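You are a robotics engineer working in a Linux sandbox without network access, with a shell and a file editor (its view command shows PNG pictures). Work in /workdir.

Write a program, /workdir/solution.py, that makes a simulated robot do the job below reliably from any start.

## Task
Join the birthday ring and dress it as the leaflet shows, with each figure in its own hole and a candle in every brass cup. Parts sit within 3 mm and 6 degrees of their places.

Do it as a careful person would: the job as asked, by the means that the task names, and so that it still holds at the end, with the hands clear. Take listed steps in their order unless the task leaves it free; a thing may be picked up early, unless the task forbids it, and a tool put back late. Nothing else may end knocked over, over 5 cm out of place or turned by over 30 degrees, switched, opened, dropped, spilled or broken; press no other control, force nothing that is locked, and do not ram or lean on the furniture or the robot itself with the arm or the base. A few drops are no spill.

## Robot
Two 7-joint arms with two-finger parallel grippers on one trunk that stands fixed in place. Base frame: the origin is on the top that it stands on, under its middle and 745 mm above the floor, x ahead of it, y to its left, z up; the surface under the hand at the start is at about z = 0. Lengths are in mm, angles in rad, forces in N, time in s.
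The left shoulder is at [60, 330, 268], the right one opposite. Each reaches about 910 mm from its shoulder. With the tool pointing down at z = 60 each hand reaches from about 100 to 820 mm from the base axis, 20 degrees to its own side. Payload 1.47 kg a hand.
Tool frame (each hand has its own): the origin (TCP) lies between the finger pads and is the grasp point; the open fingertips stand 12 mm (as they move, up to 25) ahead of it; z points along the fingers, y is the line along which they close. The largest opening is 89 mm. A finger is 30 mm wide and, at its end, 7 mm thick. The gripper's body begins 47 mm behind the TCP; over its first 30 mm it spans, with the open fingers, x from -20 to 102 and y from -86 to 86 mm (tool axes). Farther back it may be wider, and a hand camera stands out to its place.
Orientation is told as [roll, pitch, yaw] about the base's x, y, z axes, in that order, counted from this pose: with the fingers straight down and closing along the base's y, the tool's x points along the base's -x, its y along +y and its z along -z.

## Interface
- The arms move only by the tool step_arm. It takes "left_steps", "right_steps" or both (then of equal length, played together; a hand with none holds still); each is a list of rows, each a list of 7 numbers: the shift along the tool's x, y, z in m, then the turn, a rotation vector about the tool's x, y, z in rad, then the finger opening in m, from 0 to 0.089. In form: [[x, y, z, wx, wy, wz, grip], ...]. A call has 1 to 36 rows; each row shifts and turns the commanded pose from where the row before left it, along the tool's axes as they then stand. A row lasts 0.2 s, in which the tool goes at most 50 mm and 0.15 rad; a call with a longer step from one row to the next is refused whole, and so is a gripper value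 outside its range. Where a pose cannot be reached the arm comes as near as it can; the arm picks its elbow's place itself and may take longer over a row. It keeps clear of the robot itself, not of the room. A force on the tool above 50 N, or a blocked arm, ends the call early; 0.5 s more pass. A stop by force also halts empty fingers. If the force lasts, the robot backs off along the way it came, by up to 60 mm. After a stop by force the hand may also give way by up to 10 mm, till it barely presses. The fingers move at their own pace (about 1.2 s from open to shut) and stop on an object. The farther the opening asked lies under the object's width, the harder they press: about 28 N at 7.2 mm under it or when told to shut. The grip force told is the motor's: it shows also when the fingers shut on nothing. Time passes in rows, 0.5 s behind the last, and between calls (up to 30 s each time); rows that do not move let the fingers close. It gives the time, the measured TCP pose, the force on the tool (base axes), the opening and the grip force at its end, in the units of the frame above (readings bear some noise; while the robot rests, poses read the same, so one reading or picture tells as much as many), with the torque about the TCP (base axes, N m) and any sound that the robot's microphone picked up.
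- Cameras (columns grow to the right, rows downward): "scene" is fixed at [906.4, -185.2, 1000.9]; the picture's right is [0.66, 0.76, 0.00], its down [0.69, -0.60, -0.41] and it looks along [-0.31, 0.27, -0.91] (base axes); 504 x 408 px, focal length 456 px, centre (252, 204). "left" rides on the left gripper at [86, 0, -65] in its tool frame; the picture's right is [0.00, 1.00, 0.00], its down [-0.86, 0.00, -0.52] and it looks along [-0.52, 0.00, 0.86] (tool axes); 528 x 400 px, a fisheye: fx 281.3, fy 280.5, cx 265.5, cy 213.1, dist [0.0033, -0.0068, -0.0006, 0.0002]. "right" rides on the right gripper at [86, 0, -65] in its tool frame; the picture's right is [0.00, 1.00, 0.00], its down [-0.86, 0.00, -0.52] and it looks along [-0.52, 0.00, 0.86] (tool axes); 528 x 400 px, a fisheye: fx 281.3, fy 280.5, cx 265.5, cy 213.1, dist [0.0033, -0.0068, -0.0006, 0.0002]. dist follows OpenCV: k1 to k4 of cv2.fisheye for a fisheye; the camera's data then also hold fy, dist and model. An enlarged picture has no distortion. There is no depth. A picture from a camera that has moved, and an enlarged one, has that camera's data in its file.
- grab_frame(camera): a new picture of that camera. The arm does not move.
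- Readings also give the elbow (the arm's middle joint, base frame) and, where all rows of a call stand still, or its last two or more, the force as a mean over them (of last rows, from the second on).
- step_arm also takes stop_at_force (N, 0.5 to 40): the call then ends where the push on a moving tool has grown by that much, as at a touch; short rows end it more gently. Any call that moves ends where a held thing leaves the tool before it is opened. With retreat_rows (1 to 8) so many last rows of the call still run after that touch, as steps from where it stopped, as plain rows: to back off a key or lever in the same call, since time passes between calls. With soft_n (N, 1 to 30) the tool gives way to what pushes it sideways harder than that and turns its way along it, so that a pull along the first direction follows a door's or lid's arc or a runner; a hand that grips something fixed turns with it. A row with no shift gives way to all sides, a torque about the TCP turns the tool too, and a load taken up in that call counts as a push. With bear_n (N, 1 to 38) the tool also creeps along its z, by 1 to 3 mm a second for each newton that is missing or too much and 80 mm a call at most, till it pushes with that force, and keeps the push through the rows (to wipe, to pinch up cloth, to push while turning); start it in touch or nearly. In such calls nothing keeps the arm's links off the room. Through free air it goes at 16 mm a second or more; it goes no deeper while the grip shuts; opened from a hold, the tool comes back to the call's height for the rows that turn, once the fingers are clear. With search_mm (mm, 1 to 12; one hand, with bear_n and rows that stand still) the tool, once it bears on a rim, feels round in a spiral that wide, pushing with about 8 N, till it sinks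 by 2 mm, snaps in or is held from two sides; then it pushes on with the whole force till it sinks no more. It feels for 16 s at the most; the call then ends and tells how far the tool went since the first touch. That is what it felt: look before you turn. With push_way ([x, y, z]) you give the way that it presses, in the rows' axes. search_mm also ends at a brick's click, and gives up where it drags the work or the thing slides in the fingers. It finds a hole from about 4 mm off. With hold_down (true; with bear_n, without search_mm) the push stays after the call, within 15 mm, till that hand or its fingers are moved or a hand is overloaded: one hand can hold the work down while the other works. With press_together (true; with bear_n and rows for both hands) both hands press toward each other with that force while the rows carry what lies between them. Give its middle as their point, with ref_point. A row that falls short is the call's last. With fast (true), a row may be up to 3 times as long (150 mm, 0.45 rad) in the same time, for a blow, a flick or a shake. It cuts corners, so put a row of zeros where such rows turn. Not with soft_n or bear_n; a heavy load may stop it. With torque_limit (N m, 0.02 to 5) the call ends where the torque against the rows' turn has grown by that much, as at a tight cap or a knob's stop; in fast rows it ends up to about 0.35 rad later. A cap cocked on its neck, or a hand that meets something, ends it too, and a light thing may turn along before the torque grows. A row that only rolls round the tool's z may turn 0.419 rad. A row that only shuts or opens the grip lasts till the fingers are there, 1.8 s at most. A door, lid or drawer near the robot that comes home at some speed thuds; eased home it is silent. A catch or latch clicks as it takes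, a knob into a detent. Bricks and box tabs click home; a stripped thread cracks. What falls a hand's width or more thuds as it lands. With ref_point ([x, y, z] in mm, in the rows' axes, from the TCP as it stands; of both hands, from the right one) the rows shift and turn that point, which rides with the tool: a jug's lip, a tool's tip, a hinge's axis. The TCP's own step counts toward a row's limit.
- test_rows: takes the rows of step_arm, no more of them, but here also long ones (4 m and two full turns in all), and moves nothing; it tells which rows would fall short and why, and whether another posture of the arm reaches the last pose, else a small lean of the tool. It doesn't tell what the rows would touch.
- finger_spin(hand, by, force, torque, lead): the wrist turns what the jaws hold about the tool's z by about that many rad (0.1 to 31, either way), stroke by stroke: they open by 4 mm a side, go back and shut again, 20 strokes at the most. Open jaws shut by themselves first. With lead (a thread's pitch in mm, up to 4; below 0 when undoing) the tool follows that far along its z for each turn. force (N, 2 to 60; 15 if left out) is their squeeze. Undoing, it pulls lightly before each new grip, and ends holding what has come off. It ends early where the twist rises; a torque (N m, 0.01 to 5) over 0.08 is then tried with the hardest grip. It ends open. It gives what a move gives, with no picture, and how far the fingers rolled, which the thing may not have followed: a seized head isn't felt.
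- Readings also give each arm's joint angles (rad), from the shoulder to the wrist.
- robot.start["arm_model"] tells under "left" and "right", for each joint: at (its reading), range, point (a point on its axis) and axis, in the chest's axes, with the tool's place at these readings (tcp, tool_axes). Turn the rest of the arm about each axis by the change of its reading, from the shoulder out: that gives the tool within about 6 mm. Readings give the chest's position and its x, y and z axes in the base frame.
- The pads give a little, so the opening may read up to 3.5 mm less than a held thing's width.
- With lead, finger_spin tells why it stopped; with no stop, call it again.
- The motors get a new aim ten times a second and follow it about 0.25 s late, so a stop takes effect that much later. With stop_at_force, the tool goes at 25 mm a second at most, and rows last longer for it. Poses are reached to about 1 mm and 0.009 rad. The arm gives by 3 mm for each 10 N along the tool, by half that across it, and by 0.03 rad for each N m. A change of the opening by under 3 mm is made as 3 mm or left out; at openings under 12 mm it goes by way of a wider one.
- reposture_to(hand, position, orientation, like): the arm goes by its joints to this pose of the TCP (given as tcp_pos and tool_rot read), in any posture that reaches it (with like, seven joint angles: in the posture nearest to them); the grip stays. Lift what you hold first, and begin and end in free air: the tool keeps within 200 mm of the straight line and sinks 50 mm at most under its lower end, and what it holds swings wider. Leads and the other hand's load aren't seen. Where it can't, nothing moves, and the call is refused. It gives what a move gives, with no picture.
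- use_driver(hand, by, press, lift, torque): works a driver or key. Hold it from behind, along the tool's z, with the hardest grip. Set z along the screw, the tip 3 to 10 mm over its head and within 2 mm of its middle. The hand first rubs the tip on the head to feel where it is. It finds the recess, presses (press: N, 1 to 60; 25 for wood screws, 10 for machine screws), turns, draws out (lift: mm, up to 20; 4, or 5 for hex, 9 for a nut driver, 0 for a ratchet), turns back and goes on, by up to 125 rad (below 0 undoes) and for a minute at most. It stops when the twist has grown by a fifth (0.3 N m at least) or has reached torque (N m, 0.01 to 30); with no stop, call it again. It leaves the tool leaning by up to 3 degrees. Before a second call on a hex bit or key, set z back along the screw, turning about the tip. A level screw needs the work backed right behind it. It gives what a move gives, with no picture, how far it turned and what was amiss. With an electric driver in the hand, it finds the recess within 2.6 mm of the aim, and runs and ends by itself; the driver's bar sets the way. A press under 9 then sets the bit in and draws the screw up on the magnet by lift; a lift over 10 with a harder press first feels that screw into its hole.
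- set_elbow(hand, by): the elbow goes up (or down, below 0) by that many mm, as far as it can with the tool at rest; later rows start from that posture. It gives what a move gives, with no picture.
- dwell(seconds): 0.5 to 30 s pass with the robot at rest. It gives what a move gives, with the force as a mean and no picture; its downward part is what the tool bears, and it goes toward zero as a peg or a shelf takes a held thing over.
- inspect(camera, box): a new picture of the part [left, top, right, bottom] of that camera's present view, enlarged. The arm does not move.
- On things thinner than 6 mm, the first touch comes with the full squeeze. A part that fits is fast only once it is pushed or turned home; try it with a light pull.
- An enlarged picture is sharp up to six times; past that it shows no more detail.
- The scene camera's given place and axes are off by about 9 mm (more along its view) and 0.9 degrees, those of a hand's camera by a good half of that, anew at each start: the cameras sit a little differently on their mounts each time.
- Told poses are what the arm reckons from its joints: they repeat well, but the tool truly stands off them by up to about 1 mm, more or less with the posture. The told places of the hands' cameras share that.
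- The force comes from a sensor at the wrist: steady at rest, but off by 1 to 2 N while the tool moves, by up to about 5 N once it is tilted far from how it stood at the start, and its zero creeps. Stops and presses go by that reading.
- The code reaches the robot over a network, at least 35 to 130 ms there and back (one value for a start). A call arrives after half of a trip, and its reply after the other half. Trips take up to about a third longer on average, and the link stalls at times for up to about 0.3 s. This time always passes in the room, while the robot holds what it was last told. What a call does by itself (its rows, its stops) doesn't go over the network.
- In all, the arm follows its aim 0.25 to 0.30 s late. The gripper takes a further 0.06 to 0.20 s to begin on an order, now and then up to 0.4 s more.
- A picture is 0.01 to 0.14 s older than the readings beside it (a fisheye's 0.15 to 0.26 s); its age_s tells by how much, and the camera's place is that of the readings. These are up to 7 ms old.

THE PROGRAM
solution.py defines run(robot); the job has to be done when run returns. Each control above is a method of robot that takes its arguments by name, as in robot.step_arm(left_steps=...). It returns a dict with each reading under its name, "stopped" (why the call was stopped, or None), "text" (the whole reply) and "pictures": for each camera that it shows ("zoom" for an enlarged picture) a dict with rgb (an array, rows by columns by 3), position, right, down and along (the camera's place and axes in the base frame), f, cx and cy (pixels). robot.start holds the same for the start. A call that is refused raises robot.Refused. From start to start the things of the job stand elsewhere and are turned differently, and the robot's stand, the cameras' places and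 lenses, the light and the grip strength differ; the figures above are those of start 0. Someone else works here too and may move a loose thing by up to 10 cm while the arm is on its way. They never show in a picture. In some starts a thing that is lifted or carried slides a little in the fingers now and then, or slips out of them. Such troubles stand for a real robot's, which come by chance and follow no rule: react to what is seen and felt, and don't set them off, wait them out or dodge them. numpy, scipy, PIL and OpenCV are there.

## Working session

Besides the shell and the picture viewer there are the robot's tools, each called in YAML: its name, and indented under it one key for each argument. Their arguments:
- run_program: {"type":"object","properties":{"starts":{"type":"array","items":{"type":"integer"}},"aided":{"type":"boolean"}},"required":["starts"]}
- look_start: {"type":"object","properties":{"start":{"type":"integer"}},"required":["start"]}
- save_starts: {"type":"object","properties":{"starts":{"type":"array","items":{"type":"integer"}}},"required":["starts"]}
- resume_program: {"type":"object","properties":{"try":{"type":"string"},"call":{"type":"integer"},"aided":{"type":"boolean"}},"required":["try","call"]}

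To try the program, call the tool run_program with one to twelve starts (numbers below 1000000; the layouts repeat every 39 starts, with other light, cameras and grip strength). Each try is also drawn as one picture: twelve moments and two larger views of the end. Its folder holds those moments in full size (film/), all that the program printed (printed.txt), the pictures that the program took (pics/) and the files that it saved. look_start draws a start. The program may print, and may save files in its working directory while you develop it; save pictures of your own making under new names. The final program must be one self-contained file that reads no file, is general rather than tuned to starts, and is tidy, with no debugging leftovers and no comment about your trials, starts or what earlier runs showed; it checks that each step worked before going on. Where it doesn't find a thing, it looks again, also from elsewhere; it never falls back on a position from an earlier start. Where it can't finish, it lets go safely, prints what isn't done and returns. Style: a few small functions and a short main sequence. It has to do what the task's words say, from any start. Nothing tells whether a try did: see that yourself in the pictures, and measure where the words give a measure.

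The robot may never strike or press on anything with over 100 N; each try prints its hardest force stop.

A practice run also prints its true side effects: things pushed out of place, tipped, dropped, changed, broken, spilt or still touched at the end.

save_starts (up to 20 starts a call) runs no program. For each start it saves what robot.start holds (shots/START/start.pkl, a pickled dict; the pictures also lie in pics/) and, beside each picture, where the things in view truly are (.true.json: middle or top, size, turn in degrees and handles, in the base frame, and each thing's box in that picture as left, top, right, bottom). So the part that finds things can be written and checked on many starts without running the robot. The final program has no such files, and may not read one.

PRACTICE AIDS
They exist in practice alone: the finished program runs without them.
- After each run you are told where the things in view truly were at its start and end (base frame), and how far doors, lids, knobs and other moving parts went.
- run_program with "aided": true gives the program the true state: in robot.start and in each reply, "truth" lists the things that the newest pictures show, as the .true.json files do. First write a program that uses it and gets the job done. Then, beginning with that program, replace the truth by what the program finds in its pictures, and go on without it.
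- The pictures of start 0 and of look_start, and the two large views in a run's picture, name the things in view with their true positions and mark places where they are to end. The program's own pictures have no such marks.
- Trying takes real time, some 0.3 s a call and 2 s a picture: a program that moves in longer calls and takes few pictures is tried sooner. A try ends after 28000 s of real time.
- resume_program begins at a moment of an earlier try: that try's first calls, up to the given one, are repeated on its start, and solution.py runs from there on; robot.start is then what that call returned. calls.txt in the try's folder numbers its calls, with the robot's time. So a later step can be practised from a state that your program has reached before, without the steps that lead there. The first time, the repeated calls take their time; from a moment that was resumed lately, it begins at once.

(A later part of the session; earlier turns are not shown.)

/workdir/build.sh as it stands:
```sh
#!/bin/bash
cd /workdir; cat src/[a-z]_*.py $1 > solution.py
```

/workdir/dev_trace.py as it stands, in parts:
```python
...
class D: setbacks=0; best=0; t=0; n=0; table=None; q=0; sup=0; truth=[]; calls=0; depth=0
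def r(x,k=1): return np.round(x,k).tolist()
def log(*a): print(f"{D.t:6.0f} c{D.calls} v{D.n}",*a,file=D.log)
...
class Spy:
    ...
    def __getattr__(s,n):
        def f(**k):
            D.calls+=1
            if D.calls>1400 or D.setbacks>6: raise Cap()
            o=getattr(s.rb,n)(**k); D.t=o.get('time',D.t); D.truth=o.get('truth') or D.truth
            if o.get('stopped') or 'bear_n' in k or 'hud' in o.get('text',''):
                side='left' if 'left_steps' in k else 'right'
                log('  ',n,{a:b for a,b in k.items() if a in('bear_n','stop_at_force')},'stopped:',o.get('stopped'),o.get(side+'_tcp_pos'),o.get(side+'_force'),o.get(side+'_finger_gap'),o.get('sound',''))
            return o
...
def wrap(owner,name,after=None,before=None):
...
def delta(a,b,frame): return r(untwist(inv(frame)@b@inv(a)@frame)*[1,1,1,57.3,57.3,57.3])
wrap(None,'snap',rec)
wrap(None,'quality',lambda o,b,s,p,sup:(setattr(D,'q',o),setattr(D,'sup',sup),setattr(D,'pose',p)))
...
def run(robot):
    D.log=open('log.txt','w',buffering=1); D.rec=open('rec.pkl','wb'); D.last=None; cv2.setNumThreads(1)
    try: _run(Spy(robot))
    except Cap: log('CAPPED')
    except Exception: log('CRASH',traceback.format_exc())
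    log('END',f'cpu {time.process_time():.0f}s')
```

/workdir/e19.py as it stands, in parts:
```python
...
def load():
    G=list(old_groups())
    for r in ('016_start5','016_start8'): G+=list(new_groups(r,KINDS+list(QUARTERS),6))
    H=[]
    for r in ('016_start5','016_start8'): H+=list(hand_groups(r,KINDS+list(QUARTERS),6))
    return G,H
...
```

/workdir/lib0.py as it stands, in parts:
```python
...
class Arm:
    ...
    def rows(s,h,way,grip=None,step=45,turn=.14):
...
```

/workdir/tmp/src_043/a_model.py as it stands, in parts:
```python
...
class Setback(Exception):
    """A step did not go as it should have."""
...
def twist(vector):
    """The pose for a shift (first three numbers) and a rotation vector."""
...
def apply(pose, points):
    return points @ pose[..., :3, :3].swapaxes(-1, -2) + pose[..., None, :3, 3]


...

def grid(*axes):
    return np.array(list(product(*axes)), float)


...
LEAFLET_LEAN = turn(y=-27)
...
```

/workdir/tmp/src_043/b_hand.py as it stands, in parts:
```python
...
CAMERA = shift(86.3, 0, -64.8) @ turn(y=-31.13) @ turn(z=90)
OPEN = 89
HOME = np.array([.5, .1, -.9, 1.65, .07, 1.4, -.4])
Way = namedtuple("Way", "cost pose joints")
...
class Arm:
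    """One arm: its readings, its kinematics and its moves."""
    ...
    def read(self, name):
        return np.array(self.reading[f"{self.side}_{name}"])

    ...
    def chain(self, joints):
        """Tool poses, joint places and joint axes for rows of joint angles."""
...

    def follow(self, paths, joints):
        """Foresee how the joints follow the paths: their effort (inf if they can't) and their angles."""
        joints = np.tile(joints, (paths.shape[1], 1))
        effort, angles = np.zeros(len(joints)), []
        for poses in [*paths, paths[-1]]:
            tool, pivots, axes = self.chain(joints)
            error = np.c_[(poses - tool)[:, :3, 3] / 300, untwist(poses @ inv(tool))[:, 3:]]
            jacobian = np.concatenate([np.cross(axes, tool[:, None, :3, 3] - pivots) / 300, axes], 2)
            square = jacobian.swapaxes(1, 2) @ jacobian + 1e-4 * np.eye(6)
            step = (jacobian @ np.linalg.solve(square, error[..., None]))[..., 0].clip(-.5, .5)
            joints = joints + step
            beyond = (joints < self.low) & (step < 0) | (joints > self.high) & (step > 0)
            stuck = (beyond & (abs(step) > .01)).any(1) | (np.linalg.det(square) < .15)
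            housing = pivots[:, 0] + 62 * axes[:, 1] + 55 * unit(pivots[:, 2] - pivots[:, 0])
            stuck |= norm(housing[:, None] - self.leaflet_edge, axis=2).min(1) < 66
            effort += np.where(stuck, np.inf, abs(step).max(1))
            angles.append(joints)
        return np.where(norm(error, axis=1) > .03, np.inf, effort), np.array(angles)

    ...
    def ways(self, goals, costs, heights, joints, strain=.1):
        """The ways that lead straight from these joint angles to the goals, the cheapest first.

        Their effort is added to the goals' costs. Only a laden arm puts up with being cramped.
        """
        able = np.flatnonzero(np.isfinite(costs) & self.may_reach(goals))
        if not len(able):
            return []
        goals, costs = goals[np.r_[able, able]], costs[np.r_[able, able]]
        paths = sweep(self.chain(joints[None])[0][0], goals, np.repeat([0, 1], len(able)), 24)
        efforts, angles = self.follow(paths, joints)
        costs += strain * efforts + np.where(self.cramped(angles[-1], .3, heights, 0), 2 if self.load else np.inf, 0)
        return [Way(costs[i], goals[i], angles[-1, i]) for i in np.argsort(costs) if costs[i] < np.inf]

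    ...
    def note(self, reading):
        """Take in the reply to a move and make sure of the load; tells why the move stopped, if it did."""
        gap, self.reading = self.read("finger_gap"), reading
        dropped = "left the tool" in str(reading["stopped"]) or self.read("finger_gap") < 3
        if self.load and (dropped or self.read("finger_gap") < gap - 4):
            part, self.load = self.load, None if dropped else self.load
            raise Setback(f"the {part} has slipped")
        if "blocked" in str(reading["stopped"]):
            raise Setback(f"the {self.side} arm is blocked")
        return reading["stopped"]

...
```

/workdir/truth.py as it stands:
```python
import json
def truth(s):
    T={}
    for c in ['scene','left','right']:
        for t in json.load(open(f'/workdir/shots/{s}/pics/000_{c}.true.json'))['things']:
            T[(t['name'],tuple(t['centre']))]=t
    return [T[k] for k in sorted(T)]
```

```bash
cd /workdir && ls runs/*/rec.pkl | wc -l && cat > e78.py <<'E'
"""how near upper arm and forearm came to the leaflet in recorded runs"""
from off import *
st=pickle.load(open('shots/0/start.pkl','rb')); r=types.SimpleNamespace(start=st); arms=[Arm(r,h) for h in('left','right')]
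def seg(a,b,P):
    d=b-a;t=((P-a)@d/(d@d)).clip(0,1);D=norm(a+t[:,None]*d-P,axis=1);return D.min(),t[D.argmin()]
out=[]
for f in sorted(glob.glob('runs/*/rec.pkl')):
    if int(f[5:8])<28: continue
    h=open(f,'rb');rows=[]
    while True:
        try: d=pickle.load(h)
        except Exception: break
        L=d['world'][1][1]
        if L is None or 'joints' not in d: continue
        P=apply(L@LEAFLET_LEAN,grid([0],range(-210,211,10),range(297,0,-10)))
        for a,j in zip(arms,d['joints']):
            pv=a.chain(np.array(j)[None])[1][0]
            rows.append((*seg(pv[1],pv[2],P),seg(pv[3],pv[4],P)[0],a.side,d['n'],d['why'][-3],np.round(j,2).tolist()))
    if rows:
        b=min(rows);corner=apply(L@LEAFLET_LEAN,grid([0],[-210,210],[297])).round().tolist()
        out.append((b[0],f[5:-8],round(b[1],2),round(min(x[2] for x in rows)),b[3:],corner,sum(x[0]<80 for x in rows)))
for o in sorted(out)[:22]: print(round(o[0]),*o[1:])
print(len(out),np.percentile([o[0] for o in out],[10,25,50,75]).round(), 'forearm',sorted(o[3] for o in out)[:10])
E
time python e78.py; grep -h "survey" runs/0[34]*/log.txt | sed 's/.*board//' | awk '{print $1,$2,$7,$8,$9,$11}' | sort -u | head -30
```

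```text
99
48 036_start416 0.35 134 ('right', 161, 'w', [0.97, 1.16, -1.09, 1.62, 0.69, 2.06, 2.68]) [[123.0, -243.0, 265.0], [161.0, 175.0, 265.0]] 4
61 029_start182 0.32 170 ('right', 194, 'w', [0.69, 1.06, -0.25, 0.89, 0.54, 2.04, 0.38]) [[132.0, -243.0, 265.0], [161.0, 176.0, 265.0]] 3
74 028_start112 0.33 147 ('left', 76, 'w', [0.89, 0.96, -0.12, 1.03, 0.11, 1.15, -0.98]) [[152.0, -170.0, 265.0], [152.0, 250.0, 265.0]] 2
82 037_start506 0.29 132 ('left', 153, 'w', [0.82, 0.84, -0.28, 0.99, 0.22, 1.7, 0.01]) [[153.0, -169.0, 265.0], [148.0, 251.0, 265.0]] 0
82 029_start167 0.23 152 ('left', 119, 'w', [0.68, 0.72, -0.27, 1.47, 0.22, 0.98, -2.17]) [[142.0, -159.0, 265.0], [140.0, 261.0, 265.0]] 0
83 029_start173 0.59 127 ('left', 103, 'w', [0.22, 1.25, 0.42, 0.99, 1.0, 1.04, -2.05]) [[252.0, -186.0, 265.0], [224.0, 233.0, 265.0]] 0
84 029_start168 0.3 141 ('right', 26, 'w', [0.63, 0.85, -0.5, 1.18, 0.66, 1.44, 0.84]) [[154.0, -252.0, 265.0], [139.0, 168.0, 265.0]] 0
84 037_start497 0.41 67 ('right', 32, 'w', [0.71, 1.03, -0.8, 0.97, 0.78, 1.71, 0.3]) [[191.0, -306.0, 265.0], [194.0, 114.0, 265.0]] 0
86 040_start428 0.27 155 ('left', 173, 'w', [0.8, 0.77, -0.38, 1.13, 0.38, 1.63, 0.27]) [[154.0, -167.0, 265.0], [146.0, 252.0, 265.0]] 0
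88 029_start169 0.22 135 ('right', 47, 'w', [0.8, 0.68, -0.38, 1.28, 0.28, 1.58, 0.08]) [[142.0, -258.0, 265.0], [143.0, 162.0, 265.0]] 0
88 029_start175 0.43 144 ('right', 71, 'w', [0.65, 1.0, -0.36, 1.09, 0.29, 0.93, 0.23]) [[193.0, -251.0, 265.0], [185.0, 169.0, 265.0]] 0
89 029_start157 0.31 136 ('right', 65, 'w', [0.84, 0.85, -0.31, 0.97, 0.23, 1.7, -0.03]) [[162.0, -254.0, 265.0], [115.0, 163.0, 265.0]] 0
90 037_start487 0.43 145 ('right', 73, 'w', [0.7, 0.99, -0.43, 1.13, 0.36, 0.92, 0.2]) [[194.0, -250.0, 265.0], [184.0, 169.0, 265.0]] 0
91 036_start409 0.42 146 ('right', 67, 'w', [0.7, 0.98, -0.42, 1.14, 0.36, 0.92, 0.2]) [[193.0, -252.0, 265.0], [184.0, 168.0, 265.0]] 0
95 040_start433 0.55 87 ('right', 187, 'w', [0.43, 1.07, -0.1, 1.06, 1.23, 1.02, -1.9]) [[232.0, -372.0, 265.0], [259.0, 47.0, 265.0]] 0
96 037_start485 0.56 126 ('left', 86, 'w', [0.54, 1.06, -0.16, 0.92, 0.27, 1.13, -1.22]) [[253.0, -187.0, 265.0], [224.0, 232.0, 265.0]] 0
96 037_start503 0.4 98 ('right', 30, 'w', [0.76, 0.92, -0.25, 1.01, -0.15, 1.32, -1.25]) [[183.0, -241.0, 265.0], [213.0, 178.0, 265.0]] 0
97 037_start472 0.53 102 ('right', 87, 'w', [0.31, 1.04, -0.7, 1.09, 0.74, 1.24, 1.25]) [[234.0, -376.0, 265.0], [258.0, 44.0, 265.0]] 0
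101 029_start194 0.19 156 ('left', 85, 'w', [0.86, 0.54, -0.23, 1.73, 0.15, 0.89, -0.09]) [[152.0, -168.0, 265.0], [146.0, 252.0, 265.0]] 0
103 037_start488 0.7 98 ('right', 143, 'w', [0.83, 1.15, -0.81, 1.1, 0.02, 1.32, 1.88]) [[248.0, -330.0, 265.0], [225.0, 90.0, 265.0]] 0
113 040_start427 0.38 141 ('right', 81, 'w', [0.8, 0.83, -0.68, 1.14, 0.6, 1.67, 0.28]) [[194.0, -246.0, 265.0], [211.0, 173.0, 265.0]] 0
115 029_start156 0.42 94 ('right', 73, 'w', [0.62, 0.86, -0.23, 0.94, 0.22, 1.7, 0.12]) [[213.0, -260.0, 265.0], [158.0, 156.0, 265.0]] 0
30 [ 81.  85.  96. 117.] forearm [67, 86, 87, 92, 94, 98, 98, 100, 101, 102]
[474.2, -51.0, [276.0, -45.2, -0.0] h-5.0
[474.2, -52.1, [276.2, -46.1, -0.0] h-5.2
[474.4, -51.9, [275.8, -45.9, -0.0] h-5.0
[474.6, -52.3, [276.9, -46.2, -0.0] h-5.3
[474.7, -51.1, [276.8, -40.6, -0.0] h-5.1
[474.8, 0.2, [284.7, 45.1, -0.0] h1.1
[476.4, -1.1, [285.3, 43.0, -0.0] h0.8
[524.4, -51.0, [332.5, -40.7, -0.0] h-4.0
[525.3, -51.3, [337.2, -42.1, -0.0] h-2.3
[525.6, -52.1, [323.4, -37.3, 0.0] h1.4
[525.7, -51.8, [338.0, -42.4, -0.0] h-2.5
[525.8, -151.7, [327.1, -96.9, -0.0] h-0.5
[526.0, -52.0, [323.0, -39.3, -0.0] h1.3
[526.0, -52.9, [322.6, -40.0, -0.0] h1.4
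[526.5, -151.0, [327.1, -96.6, -0.0] h-0.4
[575.0, -150.3, [380.2, -171.1, -0.0] h-3.6
[575.1, -150.5, [379.9, -171.3, -0.0] h-3.6
[575.7, -152.1, [371.2, -112.6, -0.0] h3.2
[575.7, 50.0, [382.4, 49.4, -0.0] h-1.0
[575.9, -151.5, [371.1, -112.0, -0.0] h3.2
[576.1, -152.0, [371.3, -112.5, -0.0] h3.2
[576.1, 0.4, [378.6, -0.2, 0.0] h-0.1
[576.1, 50.7, [382.5, 50.0, -0.0] h-1.1
[576.3, -150.5, [380.9, -173.5, 0.0] h-3.2
[576.3, -150.7, [380.9, -173.8, -0.0] h-3.2
[576.5, -150.3, [381.1, -173.9, -0.0] h-3.1
[576.6, -2.5, [371.8, 31.6, -0.0] h4.0
[576.7, -2.6, [372.7, 32.1, -0.0] h4.0
[576.8, -2.1, [372.4, 32.3, -0.0] h4.0
[576.9, -2.5, [372.6, 31.1, -0.0] h4.0
real	0m20.690s
user	0m12.963s
sys	0m0.964s
```

```bash
cd /workdir && cat runs/029_start182/printed.txt | head -5; grep -i -h "blocked" runs/*/log.txt | cut -c1-220 | head; ls runs/*/log.txt | tail -3; sed -n 1,40p traj.py | cut -c1-200
```

```text
Setback: the blue has slipped.
Setback: the cup is not where it was.
Setback: the right arm is blocked.
  1338 c566 v151    step_arm {'bear_n': 7} stopped: stopped in row 3 (left hand): the arm was blocked (forearm on something outside); the commanded pose is now the measured one [555.8, -140.0, 74.3] [-0.1, 0.1, -0.1] 27.
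  1340 c567 v151    step_arm {'bear_n': 7} stopped: stopped in row 6 (left hand): the arm was blocked (forearm on something outside); the commanded pose is now the measured one [557.7, -145.7, 76.0] [-0.3, -0.2, 0.1] 27.
  1341 c568 v151    step_arm {'bear_n': 7} stopped: stopped in row 6 (left hand): the arm was blocked (forearm on something outside); the commanded pose is now the measured one [559.7, -152.8, 78.4] [-0.7, -0.3, -0.3] 27
  1343 c569 v151    step_arm {'bear_n': 7} stopped: stopped in row 7 (left hand): the arm was blocked (forearm on something outside); the commanded pose is now the measured one [562.4, -159.3, 80.9] [-0.4, -0.1, -0.6] 27
  1356 c578 v153    step_arm {'bear_n': 7} stopped: stopped in row 4 (left hand): the arm was blocked (forearm on something outside); the commanded pose is now the measured one [554.3, -138.6, 67.7] [-0.5, -0.2, 0.0] 27.
  1357 c579 v153    step_arm {'bear_n': 7} stopped: stopped in row 6 (left hand): the arm was blocked (forearm on something outside); the commanded pose is now the measured one [556.5, -144.0, 68.8] [-0.8, -0.5, -0.6] 27
  1359 c580 v153    step_arm {'bear_n': 7} stopped: stopped in row 6 (left hand): the arm was blocked (forearm on something outside); the commanded pose is now the measured one [558.2, -149.2, 70.7] [-0.8, 0.6, -1.2] 27.
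  1361 c581 v153    step_arm {'bear_n': 7} stopped: stopped in row 8 (left hand): the arm was blocked (forearm on something outside); the commanded pose is now the measured one [560.8, -156.2, 72.7] [-0.6, -0.1, -0.5] 27
  1538 c651 v171    step_arm {} stopped: stopped in row 5 (right hand): the arm was blocked (upper arm on something outside); the commanded pose is now the measured one [592.5, -176.0, 91.7] [0.2, 0.1, -0.5] 25.2 
  1538 c651 v171 !! SETBACK in step the right arm is blocked q=0.72
runs/040_start427/log.txt
runs/040_start428/log.txt
runs/040_start433/log.txt
"""traj.py run name: true positions over the views"""
from rp import *
R=records(sys.argv[1]);last=None
for n,d in R.items():
    for x in d['truth']:
        if sys.argv[2] in x['name']:
            c=(np.array(x['centre']),x['tilt'])
            if last is None or norm(c[0]-last[0])>1 or abs(c[1]-last[1])>2: print(n,d['why'][-5:-2],c[0].round().tolist(),c[1]);last=c
```

```bash
cd /workdir && cat > solution.py <<'E'
def run(robot):
    def show(tag, r):
        print(tag, r["stopped"], r["left_tcp_pos"], r["left_joint angles"], r["left_elbow"], [l for l in r["text"].split("\n") if "lean" in l or "hardest" in l or "elbow " in l or "touch" in l])
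    print(sorted(robot.start))
    still = [[0, 0, 0, 0, 0, 0, 0]]
    show("still", robot.step_arm(left_steps=still))
    show("still", robot.step_arm(left_steps=still))
    show("elbow", robot.set_elbow(hand="left", by=60))
    show("still", robot.step_arm(left_steps=still))
    show("still", robot.step_arm(left_steps=still))
    show("elbow", robot.set_elbow(hand="left", by=300))
    show("elbow", robot.set_elbow(hand="left", by=60))
E
```

```text
(no output)
```

resume_program:
  try: "045_start467"
  call: 610

```text
start 467: the program ran to its end; ended at 1484 s after 7 calls; force stops 0; side effects: br gnome is still touched; picture: runs/047_start467/film.png
truly, at the start (base frame, mm): yellow ring quarter middle [604.0, -308.0, 19.0], turned -112.0 degrees; red ring quarter middle [634.0, -108.0, 18.0], turned -109.0 degrees; blue ring quarter middle [386.0, -267.0, 19.0], turned 14.0 degrees; brass candle cup middle [488.0, 52.0, 23.0], turned 153.0 degrees; brass candle cup middle [550.0, 198.0, 25.0], turned 90.0 degrees; brass candle cup middle [414.0, 302.0, 23.0], turned -104.0 degrees; brass candle cup middle [524.0, 254.0, 24.0], turned 154.0 degrees; birthday candle middle [370.0, 144.0, 49.0], turned 90.0 degrees; birthday candle middle [370.0, 198.0, 49.0], turned 90.0 degrees; birthday candle middle [370.0, 252.0, 49.0], turned 90.0 degrees; birthday candle middle [370.0, 306.0, 49.0], turned 90.0 degrees; turned toadstool figure middle [460.0, 252.0, 40.0], turned 90.0 degrees; turned fir figure middle [614.0, 256.0, 44.0], turned -135.0 degrees; turned acorn figure middle [545.0, 361.0, 39.0], turned 126.0 degrees; turned gnome figure middle [473.0, 430.0, 12.0], turned 88.0 degrees; green ring quarter middle [375.0, 0.0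, 19.0], turned 90.0 degrees
truly, at the end (base frame, mm): yellow ring quarter middle [446.0, -71.0, 19.0], turned 180.0 degrees; red ring quarter middle [516.0, -1.0, 19.0], turned -90.0 degrees; blue ring quarter middle [447.0, 70.0, 19.0], turned -1.0 degrees; brass candle cup middle [374.0, 30.0, 31.0], turned 173.0 degrees; brass candle cup middle [415.0, -73.0, 31.0], turned 38.0 degrees; brass candle cup middle [477.0, 72.0, 31.0], turned -113.0 degrees; brass candle cup middle [518.0, -31.0, 31.0], turned 131.0 degrees; birthday candle middle [370.0, 144.0, 49.0], turned 90.0 degrees; birthday candle middle [370.0, 198.0, 49.0], turned 90.0 degrees; birthday candle middle [370.0, 252.0, 49.0], turned 90.0 degrees; birthday candle middle [370.0, 306.0, 49.0], turned 90.0 degrees; turned toadstool figure middle [373.0, -30.0, 46.0], turned 70.0 degrees; turned fir figure middle [476.0, -74.0, 52.0], turned 171.0 degrees; turned acorn figure middle [519.0, 30.0, 47.0], turned 82.0 degrees; turned gnome figure middle [557.0, 437.0, 61.0], turned -51.0 degrees; birthday ring kit board middle [475.0, 0.0, 12.0], turned 90.0 degrees
['arm_model', 'chest axes', 'chest position', 'hardest press of base, trunk or arm so far', "left joints allow a turn about the tool's z of", 'left_elbow', 'left_finger_gap', 'left_force', 'left_ft_torque', 'left_gripper_force', 'left_joint angles', 'left_tcp_pos', 'left_tool_rot', 'pictures', 'right_elbow', 'right_finger_gap', 'right_force', 'right_ft_torque', 'right_gripper_force', 'right_joint angles', 'right_tcp_pos', 'right_tool_rot', 'stopped', 'stopped in row 17 (left hand)', 'stops so far', 'text', 'the left upper arm leant on something, up to 53 N', 'time']
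still None [568.2, 422.0, 65.2] [0.712, 1.183, -1.042, 1.372, 0.271, 1.529, 1.881] [303.2, 180.0, 354.0] ['the left upper arm leant on something, up to 34 N', 'hardest press of base, trunk or arm so far: 51 N']
still None [568.2, 422.0, 65.2] [0.712, 1.183, -1.042, 1.372, 0.271, 1.529, 1.881] [303.2, 180.0, 354.0] ['the left upper arm leant on something, up to 29 N', 'hardest press of base, trunk or arm so far: 51 N']
elbow None [567.9, 422.5, 63.7] [0.393, 0.918, -0.485, 1.375, -0.204, 1.515, 2.185] [310.0, 252.9, 408.9] ['the left upper arm leant on something, up to 28 N', 'hardest press of base, trunk or arm so far: 51 N']
still None [567.8, 422.8, 63.6] [0.394, 0.918, -0.489, 1.375, -0.202, 1.515, 2.185] [309.9, 252.1, 409.0] ['hardest press of base, trunk or arm so far: 51 N']
still None [567.8, 422.8, 63.6] [0.394, 0.918, -0.489, 1.375, -0.202, 1.515, 2.185] [309.9, 252.1, 409.0] ['hardest press of base, trunk or arm so far: 51 N']
elbow None [567.9, 423.1, 63.6] [0.309, 0.89, -0.361, 1.37, -0.291, 1.532, 2.241] [311.8, 268.8, 414.0] ['hardest press of base, trunk or arm so far: 51 N']
elbow None [568.2, 422.6, 63.9] [0.155, 0.86, -0.136, 1.36, -0.436, 1.576, 2.33] [314.2, 296.9, 419.1] ['hardest press of base, trunk or arm so far: 51 N']
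```

```bash
cd /workdir && ./build.sh; cmp solution.py tmp/final_043.py && echo restored
```

```text
restored
```

```bash
cd /workdir && python - <<'E'
import re
def sub(f,a,b):
    s=open(f).read(); assert s.count(a)==1,(f,a,s.count(a)); open(f,'w').write(s.replace(a,b))
sub('src/a_model.py','''def grid(*axes):''','''def off_line(points, starts, ends):
    """For each line from a start to an end, the least distance of the points from it."""
    along, offsets = (ends - starts)[:, None], points - starts[:, None]
    share = ((offsets * along).sum(2) / (along ** 2).sum(2)).clip(0, 1)
    return norm(offsets - share[..., None] * along, axis=2).min(1)


def grid(*axes):''')
f='src/b_hand.py'
sub(f,'''    def follow(self, paths, joints):
        """Foresee how the joints follow the paths: their effort (inf if they can't) and their angles."""
        joints = np.tile(joints, (paths.shape[1], 1))
        effort, angles = np.zeros(len(joints)), []
''','''    def leaflet_room(self, pivots):
        """How far the middle lines of upper arm and forearm stay from the leaflet's top edge."""
        return np.minimum(*[off_line(self.leaflet_edge, pivots[:, a], pivots[:, b]) for a, b in ((0, 2), (3, 5))])

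    def follow(self, paths, joints, spare=0):
        """Foresee how the joints follow the paths: their effort (inf if they can't or may not) and their angles."""
        joints = np.tile(joints, (paths.shape[1], 1))
        effort, angles = np.zeros(len(joints)), []
        least_room = min(LINK_ROOM + spare, self.leaflet_room(self.chain(joints[:1])[1])[0] - 1)
''')
sub(f,'''            stuck |= norm(housing[:, None] - self.leaflet_edge, axis=2).min(1) < 66
''','''            stuck |= norm(housing[:, None] - self.leaflet_edge, axis=2).min(1) < LINK_ROOM
            stuck |= self.leaflet_room(pivots) < least_room
''')
sub(f,'''        efforts, angles = self.follow(paths, joints)
        costs +=''','''        efforts, angles = self.follow(paths, joints, spare=0 if self.load else 15)
        costs +=''')
sub(f,'OPEN = 89\n','OPEN, LINK_ROOM = 89, 66\n')
sub(f,'''        if "blocked" in str(reading["stopped"]):
            raise Setback(f"the {self.side} arm is blocked")
''','''        if "blocked" in str(reading["stopped"]) or "leant on" in reading["text"]:
            self.reading = self.robot.set_elbow(hand=self.side, by=60)
            raise Setback(f"the {self.side} arm has met something")
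''')
s=open('dev_trace.py').read()
s=s.replace('''            o=getattr(s.rb,n)(**k); D.t=''','''            A=D.table.arms; j0=[a.joints for a in A]; p0=[a.pose for a in A]
            o=getattr(s.rb,n)(**k)
            if n in('step_arm','reposture_to','set_elbow'):
                i=0 if 'left_steps' in k or k.get('hand')=='left' else 1; a=A[i]; j1=np.array(o[a.side+'_joint angles'])
                room=a.leaflet_room(a.chain(j1[None])[1])[0]; D.room=min(D.room,room)
                pickle.dump(dict(c=D.calls,n=n,k=k,side=a.side,j0=j0[i],p0=p0[i],j1=j1,stopped=o['stopped'],edge=a.leaflet_edge,load=bool(a.load)),D.mv); D.mv.flush()
                if room<75: log('   ROOM',a.side,round(room),r(j1,2))
                for l in o['text'].split('\\n'):
                    if 'leant' in l or 'hardest' in l and l not in D.said: D.said.add(l); log('   LEAN',l)
            D.t=''').replace("depth=0","depth=0; room=999; said=set()").replace("D.last=None;","D.last=None; D.mv=open('moves.pkl','wb');").replace("log('END',","log('END',f'room {D.room:.0f}',")
s=s.replace("wrap(None,'snap',rec)","wrap(None,'snap',lambda *a,**k:setattr(D,'n',D.n+1))")
open('dev_lean.py','w').write(s)
E
./build.sh dev_lean.py && python -c "import solution" && diff <(cat src/[a-z]_*.py) tmp/final_043.py | grep -c '^[<>]'
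```

```text
28
```

run_program:
  starts: [467,416,182,497]

```text
start 467: the program ran to its end; ended at 1954 s after 806 calls; force stops 0; side effects: none; picture: runs/048_start467/film.png
truly, at the start (base frame, mm): yellow ring quarter middle [604.0, -308.0, 19.0], turned -112.0 degrees; red ring quarter middle [634.0, -108.0, 18.0], turned -109.0 degrees; blue ring quarter middle [386.0, -267.0, 19.0], turned 14.0 degrees; brass candle cup middle [488.0, 52.0, 23.0], turned 153.0 degrees; brass candle cup middle [550.0, 198.0, 25.0], turned 90.0 degrees; brass candle cup middle [414.0, 302.0, 23.0], turned -104.0 degrees; brass candle cup middle [524.0, 254.0, 24.0], turned 154.0 degrees; birthday candle middle [370.0, 144.0, 49.0], turned 90.0 degrees; birthday candle middle [370.0, 198.0, 49.0], turned 90.0 degrees; birthday candle middle [370.0, 252.0, 49.0], turned 90.0 degrees; birthday candle middle [370.0, 306.0, 49.0], turned 90.0 degrees; turned toadstool figure middle [460.0, 252.0, 40.0], turned 90.0 degrees; turned fir figure middle [614.0, 256.0, 44.0], turned -135.0 degrees; turned acorn figure middle [545.0, 361.0, 39.0], turned 126.0 degrees; turned gnome figure middle [473.0, 430.0, 12.0], turned 88.0 degrees; green ring quarter middle [375.0, 0.0, 19.0], turned 90.0 degrees
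truly, at the end (base frame, mm): yellow ring quarter middle [445.0, -70.0, 19.0], turned 180.0 degrees; red ring quarter middle [516.0, 0.0, 19.0], turned -90.0 degrees; blue ring quarter middle [445.0, 70.0, 19.0], turned 0.0 degrees; brass candle cup middle [372.0, 30.0, 31.0], turned 109.0 degrees; brass candle cup middle [415.0, -73.0, 31.0], turned 36.0 degrees; brass candle cup middle [476.0, 73.0, 31.0], turned -114.0 degrees; brass candle cup middle [518.0, -31.0, 31.0], turned 130.0 degrees; birthday candle middle [372.0, 30.0, 71.0], turned 72.0 degrees; birthday candle middle [415.0, -73.0, 71.0], turned 79.0 degrees; birthday candle middle [518.0, -31.0, 71.0], turned 131.0 degrees; birthday candle middle [476.0, 73.0, 71.0], turned 111.0 degrees; turned toadstool figure middle [372.0, -30.0, 46.0], turned 62.0 degrees; turned fir figure middle [475.0, -73.0, 52.0], turned 171.0 degrees; turned acorn figure middle [519.0, 30.0, 47.0], turned 76.0 degrees; turned gnome figure middle [415.0, 73.0, 53.0], turned 37.0 degrees
Setback: the left hand did not get there: it fell short.

start 416: the program ran to its end; ended at 1796 s after 778 calls; force stops 0; side effects: none; picture: runs/048_start416/film.png
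truly, at the start (base frame, mm): yellow ring quarter middle [469.0, -265.0, 19.0], turned 90.0 degrees; red ring quarter middle [598.0, -309.0, 19.0], turned -81.0 degrees; blue ring quarter middle [341.0, -365.0, 19.0], turned -41.0 degrees; brass candle cup middle [640.0, -116.0, 14.0], turned 11.0 degrees; brass candle cup middle [397.0, 329.0, 14.0], turned -137.0 degrees; brass candle cup middle [459.0, 333.0, 14.0], turned 97.0 degrees; brass candle cup middle [593.0, 336.0, 14.0], turned 123.0 degrees; birthday candle middle [370.0, 94.0, 49.0], turned 90.0 degrees; birthday candle middle [369.0, 147.0, 49.0], turned 91.0 degrees; birthday candle middle [370.0, 202.0, 49.0], turned 90.0 degrees; birthday candle middle [370.0, 256.0, 49.0], turned 90.0 degrees; turned toadstool figure middle [504.0, 184.0, 38.0], turned 179.0 degrees; turned fir figure middle [481.0, 60.0, 44.0], turned 125.0 degrees; turned acorn figure middle [419.0, 224.0, 39.0], turned 68.0 degrees; turned gnome figure middle [395.0, 159.0, 29.0], turned -1.0 degrees; birthday ring leaflet middle [185.0, -36.0, 133.0], turned 85.0 degrees
truly, at the end (base frame, mm): yellow ring quarter middle [444.0, -125.0, 19.0], turned 179.0 degrees; red ring quarter middle [516.0, -56.0, 19.0], turned -92.0 degrees; blue ring quarter middle [447.0, 16.0, 19.0], turned -2.0 degrees; brass candle cup middle [373.0, -22.0, 31.0], turned 35.0 degrees; brass candle cup middle [414.0, -127.0, 31.0], turned -167.0 degrees; brass candle cup middle [517.0, -86.0, 31.0], turned 69.0 degrees; brass candle cup middle [478.0, 18.0, 31.0], turned 60.0 degrees; birthday candle middle [373.0, -22.0, 71.0], turned 94.0 degrees; birthday candle middle [414.0, -127.0, 71.0], turned 30.0 degrees; birthday candle middle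 [518.0, -85.0, 71.0], turned 37.0 degrees; birthday candle middle [478.0, 18.0, 71.0], turned 121.0 degrees; turned toadstool figure middle [372.0, -82.0, 46.0], turned 141.0 degrees; turned fir figure middle [475.0, -128.0, 52.0], turned 74.0 degrees; turned acorn figure middle [519.0, -25.0, 47.0], turned 34.0 degrees; turned gnome figure middle [417.0, 20.0, 53.0], turned 5.0 degrees

start 182: the program ran to its end; ended at 2465 s after 1017 calls; force stops 0; side effects: br gnome is still touched; picture: runs/048_start182/film.png
truly, at the start (base frame, mm): yellow ring quarter middle [469.0, -265.0, 19.0], turned 90.0 degrees; red ring quarter middle [598.0, -309.0, 19.0], turned -81.0 degrees; blue ring quarter middle [341.0, -365.0, 19.0], turned -41.0 degrees; brass candle cup middle [640.0, -116.0, 14.0], turned 11.0 degrees; brass candle cup middle [397.0, 329.0, 14.0], turned -137.0 degrees; brass candle cup middle [459.0, 333.0, 14.0], turned 97.0 degrees; brass candle cup middle [593.0, 336.0, 14.0], turned 123.0 degrees; birthday candle middle [370.0, 94.0, 49.0], turned 90.0 degrees; birthday candle middle [369.0, 147.0, 49.0], turned 91.0 degrees; birthday candle middle [370.0, 202.0, 49.0], turned 90.0 degrees; birthday candle middle [370.0, 256.0, 49.0], turned 90.0 degrees; turned toadstool figure middle [504.0, 184.0, 38.0], turned 179.0 degrees; turned fir figure middle [481.0, 60.0, 44.0], turned 125.0 degrees; turned acorn figure middle [419.0, 224.0, 39.0], turned 68.0 degrees; turned gnome figure middle [395.0, 159.0, 29.0], turned -1.0 degrees; birthday ring leaflet middle [185.0, -36.0, 133.0], turned 85.0 degrees
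truly, at the end (base frame, mm): yellow ring quarter middle [446.0, -118.0, 19.0], turned 180.0 degrees; red ring quarter middle [516.0, -48.0, 19.0], turned -90.0 degrees; blue ring quarter middle [445.0, 22.0, 19.0], turned 0.0 degrees; brass candle cup middle [373.0, -17.0, 31.0], turned 53.0 degrees; brass candle cup middle [415.0, -121.0, 31.0], turned -94.0 degrees; brass candle cup middle [519.0, -79.0, 31.0], turned 83.0 degrees; brass candle cup middle [476.0, 25.0, 31.0], turned 98.0 degrees; birthday candle middle [370.0, 94.0, 49.0], turned 90.0 degrees; birthday candle middle [370.0, 148.0, 49.0], turned 87.0 degrees; birthday candle middle [370.0, 202.0, 49.0], turned 90.0 degrees; birthday candle middle [370.0, 256.0, 49.0], turned 90.0 degrees; turned toadstool figure middle [372.0, -78.0, 46.0], turned 143.0 degrees; turned fir figure middle [475.0, -121.0, 52.0], turned 84.0 degrees; turned acorn figure middle [519.0, -18.0, 47.0], turned -161.0 degrees; turned gnome figure middle [413.0, 26.0, 94.0], turned 127.0 degrees; birthday ring kit board middle [475.0, -50.0, 12.0], turned 90.0 degrees
Setback: the cup has slipped.
Setback: the gnome has slipped.
Setback: the cup has slipped.
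Setback: the cup has slipped.
Setback: the cup has slipped.
Setback: the gnome does not go into its place.

start 497: the program ran to its end; ended at 2014 s after 837 calls; force stops 0; side effects: none; picture: runs/048_start497/film.png
truly, at the start (base frame, mm): yellow ring quarter middle [577.0, -80.0, 19.0], turned 168.0 degrees; red ring quarter middle [658.0, -334.0, 19.0], turned 136.0 degrees; blue ring quarter middle [368.0, -451.0, 19.0], turned -33.0 degrees; brass candle cup middle [696.0, -170.0, 13.0], turned -121.0 degrees; brass candle cup middle [557.0, 166.0, 23.0], turned 61.0 degrees; brass candle cup middle [620.0, 209.0, 23.0], turned 156.0 degrees; brass candle cup middle [600.0, 102.0, 25.0], turned -39.0 degrees; birthday candle middle [420.0, -6.0, 49.0], turned 90.0 degrees; birthday candle middle [420.0, 48.0, 49.0], turned 90.0 degrees; birthday candle middle [420.0, 102.0, 49.0], turned 90.0 degrees; birthday candle middle [420.0, 156.0, 49.0], turned 90.0 degrees; turned toadstool figure middle [510.0, 102.0, 40.0], turned 90.0 degrees; turned fir figure middle [462.0, -5.0, 44.0], turned -52.0 degrees; turned acorn figure middle [650.0, 71.0, 39.0], turned -67.0 degrees; turned gnome figure middle [510.0, 48.0, 47.0], turned 90.0 degrees; green ring quarter middle [425.0, -150.0, 19.0], turned 90.0 degrees
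truly, at the end (base frame, mm): yellow ring quarter middle [496.0, -219.0, 19.0], turned -180.0 degrees; red ring quarter middle [566.0, -149.0, 19.0], turned -90.0 degrees; blue ring quarter middle [494.0, -78.0, 19.0], turned 0.0 degrees; brass candle cup middle [422.0, -119.0, 31.0], turned 7.0 degrees; brass candle cup middle [569.0, -179.0, 31.0], turned 143.0 degrees; brass candle cup middle [525.0, -76.0, 31.0], turned 114.0 degrees; brass candle cup middle [465.0, -222.0, 31.0], turned -99.0 degrees; birthday candle middle [422.0, -119.0, 71.0], turned 92.0 degrees; birthday candle middle [466.0, -222.0, 71.0], turned 74.0 degrees; birthday candle middle [569.0, -179.0, 71.0], turned 45.0 degrees; birthday candle middle [526.0, -76.0, 71.0], turned 48.0 degrees; turned toadstool figure middle [422.0, -179.0, 46.0], turned 63.0 degrees; turned fir figure middle [526.0, -222.0, 52.0], turned -96.0 degrees; turned acorn figure middle [569.0, -119.0, 47.0], turned -88.0 degrees; turned gnome figure middle [465.0, -75.0, 53.0], turned 82.0 degrees
Setback: the right hand did not get there: there is no way.
Setback: the left hand did not get there: it fell short.
```

```bash
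cd /workdir; ./build.sh; grep -E "LEAN|ROOM|END|CAPPED|CRASH|SETBACK|fell short" runs/048_start*/log.txt | cut -c10-230
```

```text
start182/log.txt:   714 c295 v75 !! SETBACK in step the cup has slipped q=0.92
start182/log.txt:   944 c374 v99 !! SETBACK in step the gnome has slipped q=0.93
start182/log.txt:  1270 c498 v130 !! SETBACK in step the cup has slipped q=0.88
start182/log.txt:  1271 c499 v130 !! SETBACK in step the cup has slipped q=0.88
start182/log.txt:  1446 c566 v151 !! SETBACK in step the cup has slipped q=0.83
start182/log.txt:  1817 c714 v190 !! SETBACK in step the cup has slipped q=0.92
start182/log.txt:  2465 c1017 v264 !! SETBACK in insert the gnome does not go into its place q=0.93
start182/log.txt:  2465 c1018 v264 CAPPED
start182/log.txt:  2465 c1018 v264 END room 85 cpu 410s
start416/log.txt:  1796 c778 v181 END room 84 cpu 291s
start467/log.txt:   710 c263 v71    fell short left [3.32, -2.35, -6.93, -0.01, 0.01, -0.01] [1.11, 0.57, -0.18, 1.74, 0.12, 0.85, 0.32]
start467/log.txt:   710 c263 v71 !! SETBACK in travel the left hand did not get there: it fell short q=0.90
start467/log.txt:  1954 c806 v199 END room 99 cpu 314s
start497/log.txt:   496 c183 v53 !! SETBACK in travel the right hand did not get there: there is no way q=0.91
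start497/log.txt:  1485 c616 v162    fell short left [1.89, -0.84, -6.07, -0.01, 0.01, -0.01] [0.98, 0.22, -0.23, 2.1, 0.06, 0.84, 0.3]
start497/log.txt:  1485 c616 v162 !! SETBACK in travel the left hand did not get there: it fell short q=0.87
start497/log.txt:  2014 c837 v218 END room 82 cpu 321s
```

```bash
cd /workdir && awk '/advance gnome/{f=1} f' runs/048_start182/log.txt | cut -c1-210 | tail -90
```

```text
  2365 c957 v250 == advance gnome blue
  2385 c966 v253   locate gnome [593.4, -281.2, 23.6] t94 h-88.5 q=0.89 
  2385 c966 v253   plan gnome 24 left cost 11.0 lean 34 phi 60 w22.4 d[-0.  0. 40.] 1s
  2385 c966 v253    move_aside
  2385 c966 v253   no plan gnome 80 limit 6 0s
  2385 c966 v253   no plan gnome 80 limit -5 0s
  2405 c975 v254   took gnome [0.3, -0.2, 0.0, 0.0, -0.0, -0.0] q=0.83 gap 22.4
  2416 c979 v255   load [1.2, 0.9, 1.2, -0.3, 0.0, -0.2] s=0.59 gap 22.0 
  2417 c981 v256   ring 1 [-0.7, -0.5, 0.3, -0.0, 0.0, 0.4] q=0.95
  2417 c981 v256   lined up [433.6, 37.6, 68.5] lean 60 [0.1, 0.6, 0.2, 1.7, 0.7, 1.5, -2.5]
  2421 c983 v256    step_arm {'stop_at_force': 4} stopped: stopped in row 12 (left hand): the force on the tool changed by as much as was asked; the commanded pose now lies on the row's line, as far along as th
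  2424 c984 v256    step_arm {'bear_n': 7} stopped: None [433.3, 38.0, 80.4] [-0.3, 0.5, 6.0] 22.0 
  2424 c984 v256   pressed False [0.8, -0.5, 11.9]
  2424 c984 v256   feel [0.0, 0.0, 0.0, 0.0, 0.0, 0.0]
  2428 c988 v257   load [0.7, 0.3, -0.5, 0.2, 11.7, 0.4] s=0.72 gap 22.0 
  2429 c990 v258   ring 1 [-0.0, 0.4, 0.1, -0.0, 0.0, -0.0] q=0.93
  2432 c993 v259   load [-0.6, -0.1, 0.0, 0.0, 0.1, 0.0] s=0.79 gap 22.0 
  2433 c995 v260   ring 1 [0.2, -0.0, -0.1, 0.0, 0.0, -0.1] q=0.93
  2433 c995 v260   lined up [432.4, 36.4, 70.7] lean 48 [0.2, 0.5, 0.2, 1.8, 0.6, 1.3, -2.4]
  2438 c997 v260    step_arm {'stop_at_force': 4} stopped: stopped in row 12 (left hand): the force on the tool changed by as much as was asked; the commanded pose now lies on the row's line, as far along as th
  2440 c998 v260    step_arm {'bear_n': 7} stopped: None [432.1, 36.7, 84.7] [-1.0, -0.2, 6.0] 22.0 
  2440 c998 v260   pressed False [0.8, -0.7, 14.0]
  2440 c998 v260   feel [0.0, -0.0, 0.0, 0.0, 0.0, -0.0]
  2444 c1002 v261   load [0.2, 0.1, 0.3, 0.0, -0.1, 0.1] s=0.79 gap 22.0 
  2445 c1004 v262   ring 1 [-0.2, -0.1, 0.0, 0.0, 0.0, 0.0] q=0.94
  2445 c1004 v262   lined up [432.4, 36.5, 70.8] lean 48 [0.2, 0.5, 0.2, 1.8, 0.6, 1.3, -2.4]
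  2450 c1006 v262    step_arm {'stop_at_force': 4} stopped: stopped in row 12 (left hand): the force on the tool changed by as much as was asked; the commanded pose now lies on the row's line, as far along as t
  2452 c1007 v262    step_arm {'bear_n': 7} stopped: None [433.5, 37.6, 85.0] [-1.1, -0.3, 6.1] 22.0 
  2452 c1007 v262   pressed False [0.4, -0.8, 14.2]
  2452 c1007 v262   feel [0.0, -0.0, 0.0, 0.0, 0.0, 0.0]
  2456 c1011 v263   load [-0.2, -0.0, 0.1, 0.0, 0.1, -0.0] s=0.81 gap 22.0 
  2457 c1013 v264   ring 1 [0.3, -0.0, -0.1, 0.0, 0.0, -0.0] q=0.93
  2457 c1013 v264   lined up [432.6, 36.5, 70.9] lean 48 [0.2, 0.5, 0.2, 1.8, 0.6, 1.3, -2.4]
  2461 c1015 v264    step_arm {'stop_at_force': 4} stopped: stopped in row 11 (left hand): the force on the tool changed by as much as was asked; the commanded pose now lies on the row's line, as far along as t
  2463 c1016 v264    step_arm {'bear_n': 7} stopped: None [431.3, 35.4, 84.3] [-0.5, 0.0, 6.7] 22.0 
  2463 c1016 v264   pressed False [1.4, -1.0, 13.4]
  2463 c1016 v264   feel [-0.0, 0.0, 0.0, -0.0, 0.0, 0.0]
  2465 c1017 v264 !! SETBACK in insert the gnome does not go into its place q=0.93
  2465 c1017 v264    put_away
  2465 c1018 v264 CAPPED
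  2465 c1018 v264 END room 85 cpu 410s
```

```bash
cd /workdir && cat > e79.py <<'E'
"""foreseen against true elbow"""
from off import *
st=pickle.load(open('shots/0/start.pkl','rb')); r=types.SimpleNamespace(start=st); arms={h:Arm(r,h) for h in('left','right')}
out=[]
for f in sorted(glob.glob('runs/048*/moves.pkl')):
    h=open(f,'rb')
    while True:
        try: d=pickle.load(h)
        except Exception: break
        if d['n']!='step_arm' or d['stopped'] or 'bear_n' in d['k']: continue
        a=arms[d['side']];a.leaflet_edge=d['edge'];rows=np.array(d['k'][a.side+'_steps'])[:,:6]*[1e3,1e3,1e3,1,1,1]
        if abs(rows).sum()<30: continue
        P=[a.chain(d['j0'][None])[0][0]]
        for s in rows: P+= [P[-1]@twist(s)]
        e,ang=a.follow(np.array(P)[:,None],d['j0'])
        pv=a.chain(np.array([ang[-1,0],d['j1']]))[1];rm=a.leaflet_room(pv)
        out.append((norm(pv[0,3]-pv[1,3]),rm[0],rm[1],a.leaflet_room(a.chain(ang[:,0])[1]).min(),f[14:17],d['c'],d['load']))
A=np.array([o[:4] for o in out]);print(len(A),'elbow error pct 50/90/99/100',np.percentile(A[:,0],[50,90,99,100]).round(1))
near=A[:,1:3].min(1)<115;print('near',near.sum(),'true minus foreseen room',np.percentile(A[near,2]-A[near,1],[0,5,50,95,100]).round(1),'least foreseen on a path',A[:,3].min().round())
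for o in sorted(out,key=lambda o:o[2]-o[1])[:5]: print(np.round(o[:4]),o[4:])
E
python e79.py; grep -B6 "there is no way" runs/048_start497/log.txt | cut -c1-170
```

```text
1026 elbow error pct 50/90/99/100 [ 1.6  4.3 10.  15.5]
near 348 true minus foreseen room [-6.6 -0.5  0.   0.3  1.1] least foreseen on a path 82.0
[ 9. 99. 92. 99.] ('182', 781, True)
[ 10. 159. 155. 159.] ('467', 150, False)
[  3. 189. 185. 188.] ('497', 616, False)
[ 10. 223. 220. 223.] ('497', 367, False)
[  6. 198. 195. 198.] ('497', 537, False)
   440 c160 v47   pressed True [0.3, -0.3, -0.2]
   460 c171 v50   ring 3 [0.1, -0.6, -0.7, 0.0, -0.0, -0.2] q=0.89
   460 c171 v50   fills True red yellow [0.2, 0.2, 0.0] t0 h0.2 q=0.93 
   460 c171 v50 == advance blue red
   490 c181 v53   locate blue [375.1, -443.6, 9.5] t8 h56.9 q=0.91 
   490 c181 v53   plan blue 1 right cost 3.0 lean 6 phi -10 w44.0 d[-1.  1.  8.] 0s
   496 c183 v53 !! SETBACK in travel the right hand did not get there: there is no way q=0.91
```

```bash
cd /workdir && ./build.sh && cp solution.py tmp/final_049.py && cp -r src tmp/src_049 && python -c "import solution" && diff tmp/final_043.py solution.py; awk 'length>120' solution.py | wc -l
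```

```text
77a78,84
> def off_line(points, starts, ends):
>     """For each line from a start to an end, the least distance of the points from it."""
>     along, offsets = (ends - starts)[:, None], points - starts[:, None]
>     share = ((offsets * along).sum(2) / (along ** 2).sum(2)).clip(0, 1)
>     return norm(offsets - share[..., None] * along, axis=2).min(1)
> 
> 
223c230
< OPEN = 89
---
> OPEN, LINK_ROOM = 89, 66
347,348c354,359
<     def follow(self, paths, joints):
<         """Foresee how the joints follow the paths: their effort (inf if they can't) and their angles."""
---
>     def leaflet_room(self, pivots):
>         """How far the middle lines of upper arm and forearm stay from the leaflet's top edge."""
>         return np.minimum(*[off_line(self.leaflet_edge, pivots[:, a], pivots[:, b]) for a, b in ((0, 2), (3, 5))])
> 
>     def follow(self, paths, joints, spare=0):
>         """Foresee how the joints follow the paths: their effort (inf if they can't or may not) and their angles."""
350a362
>         least_room = min(LINK_ROOM + spare, self.leaflet_room(self.chain(joints[:1])[1])[0] - 1)
361c373,374
<             stuck |= norm(housing[:, None] - self.leaflet_edge, axis=2).min(1) < 66
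---
>             stuck |= norm(housing[:, None] - self.leaflet_edge, axis=2).min(1) < LINK_ROOM
>             stuck |= self.leaflet_room(pivots) < least_room
388c401
<         efforts, angles = self.follow(paths, joints)
---
>         efforts, angles = self.follow(paths, joints, spare=0 if self.load else 15)
416,417c429,431
<         if "blocked" in str(reading["stopped"]):
<             raise Setback(f"the {self.side} arm is blocked")
---
>         if "blocked" in str(reading["stopped"]) or "leant on" in reading["text"]:
>             self.reading = self.robot.set_elbow(hand=self.side, by=60)
>             raise Setback(f"the {self.side} arm has met something")
0
```

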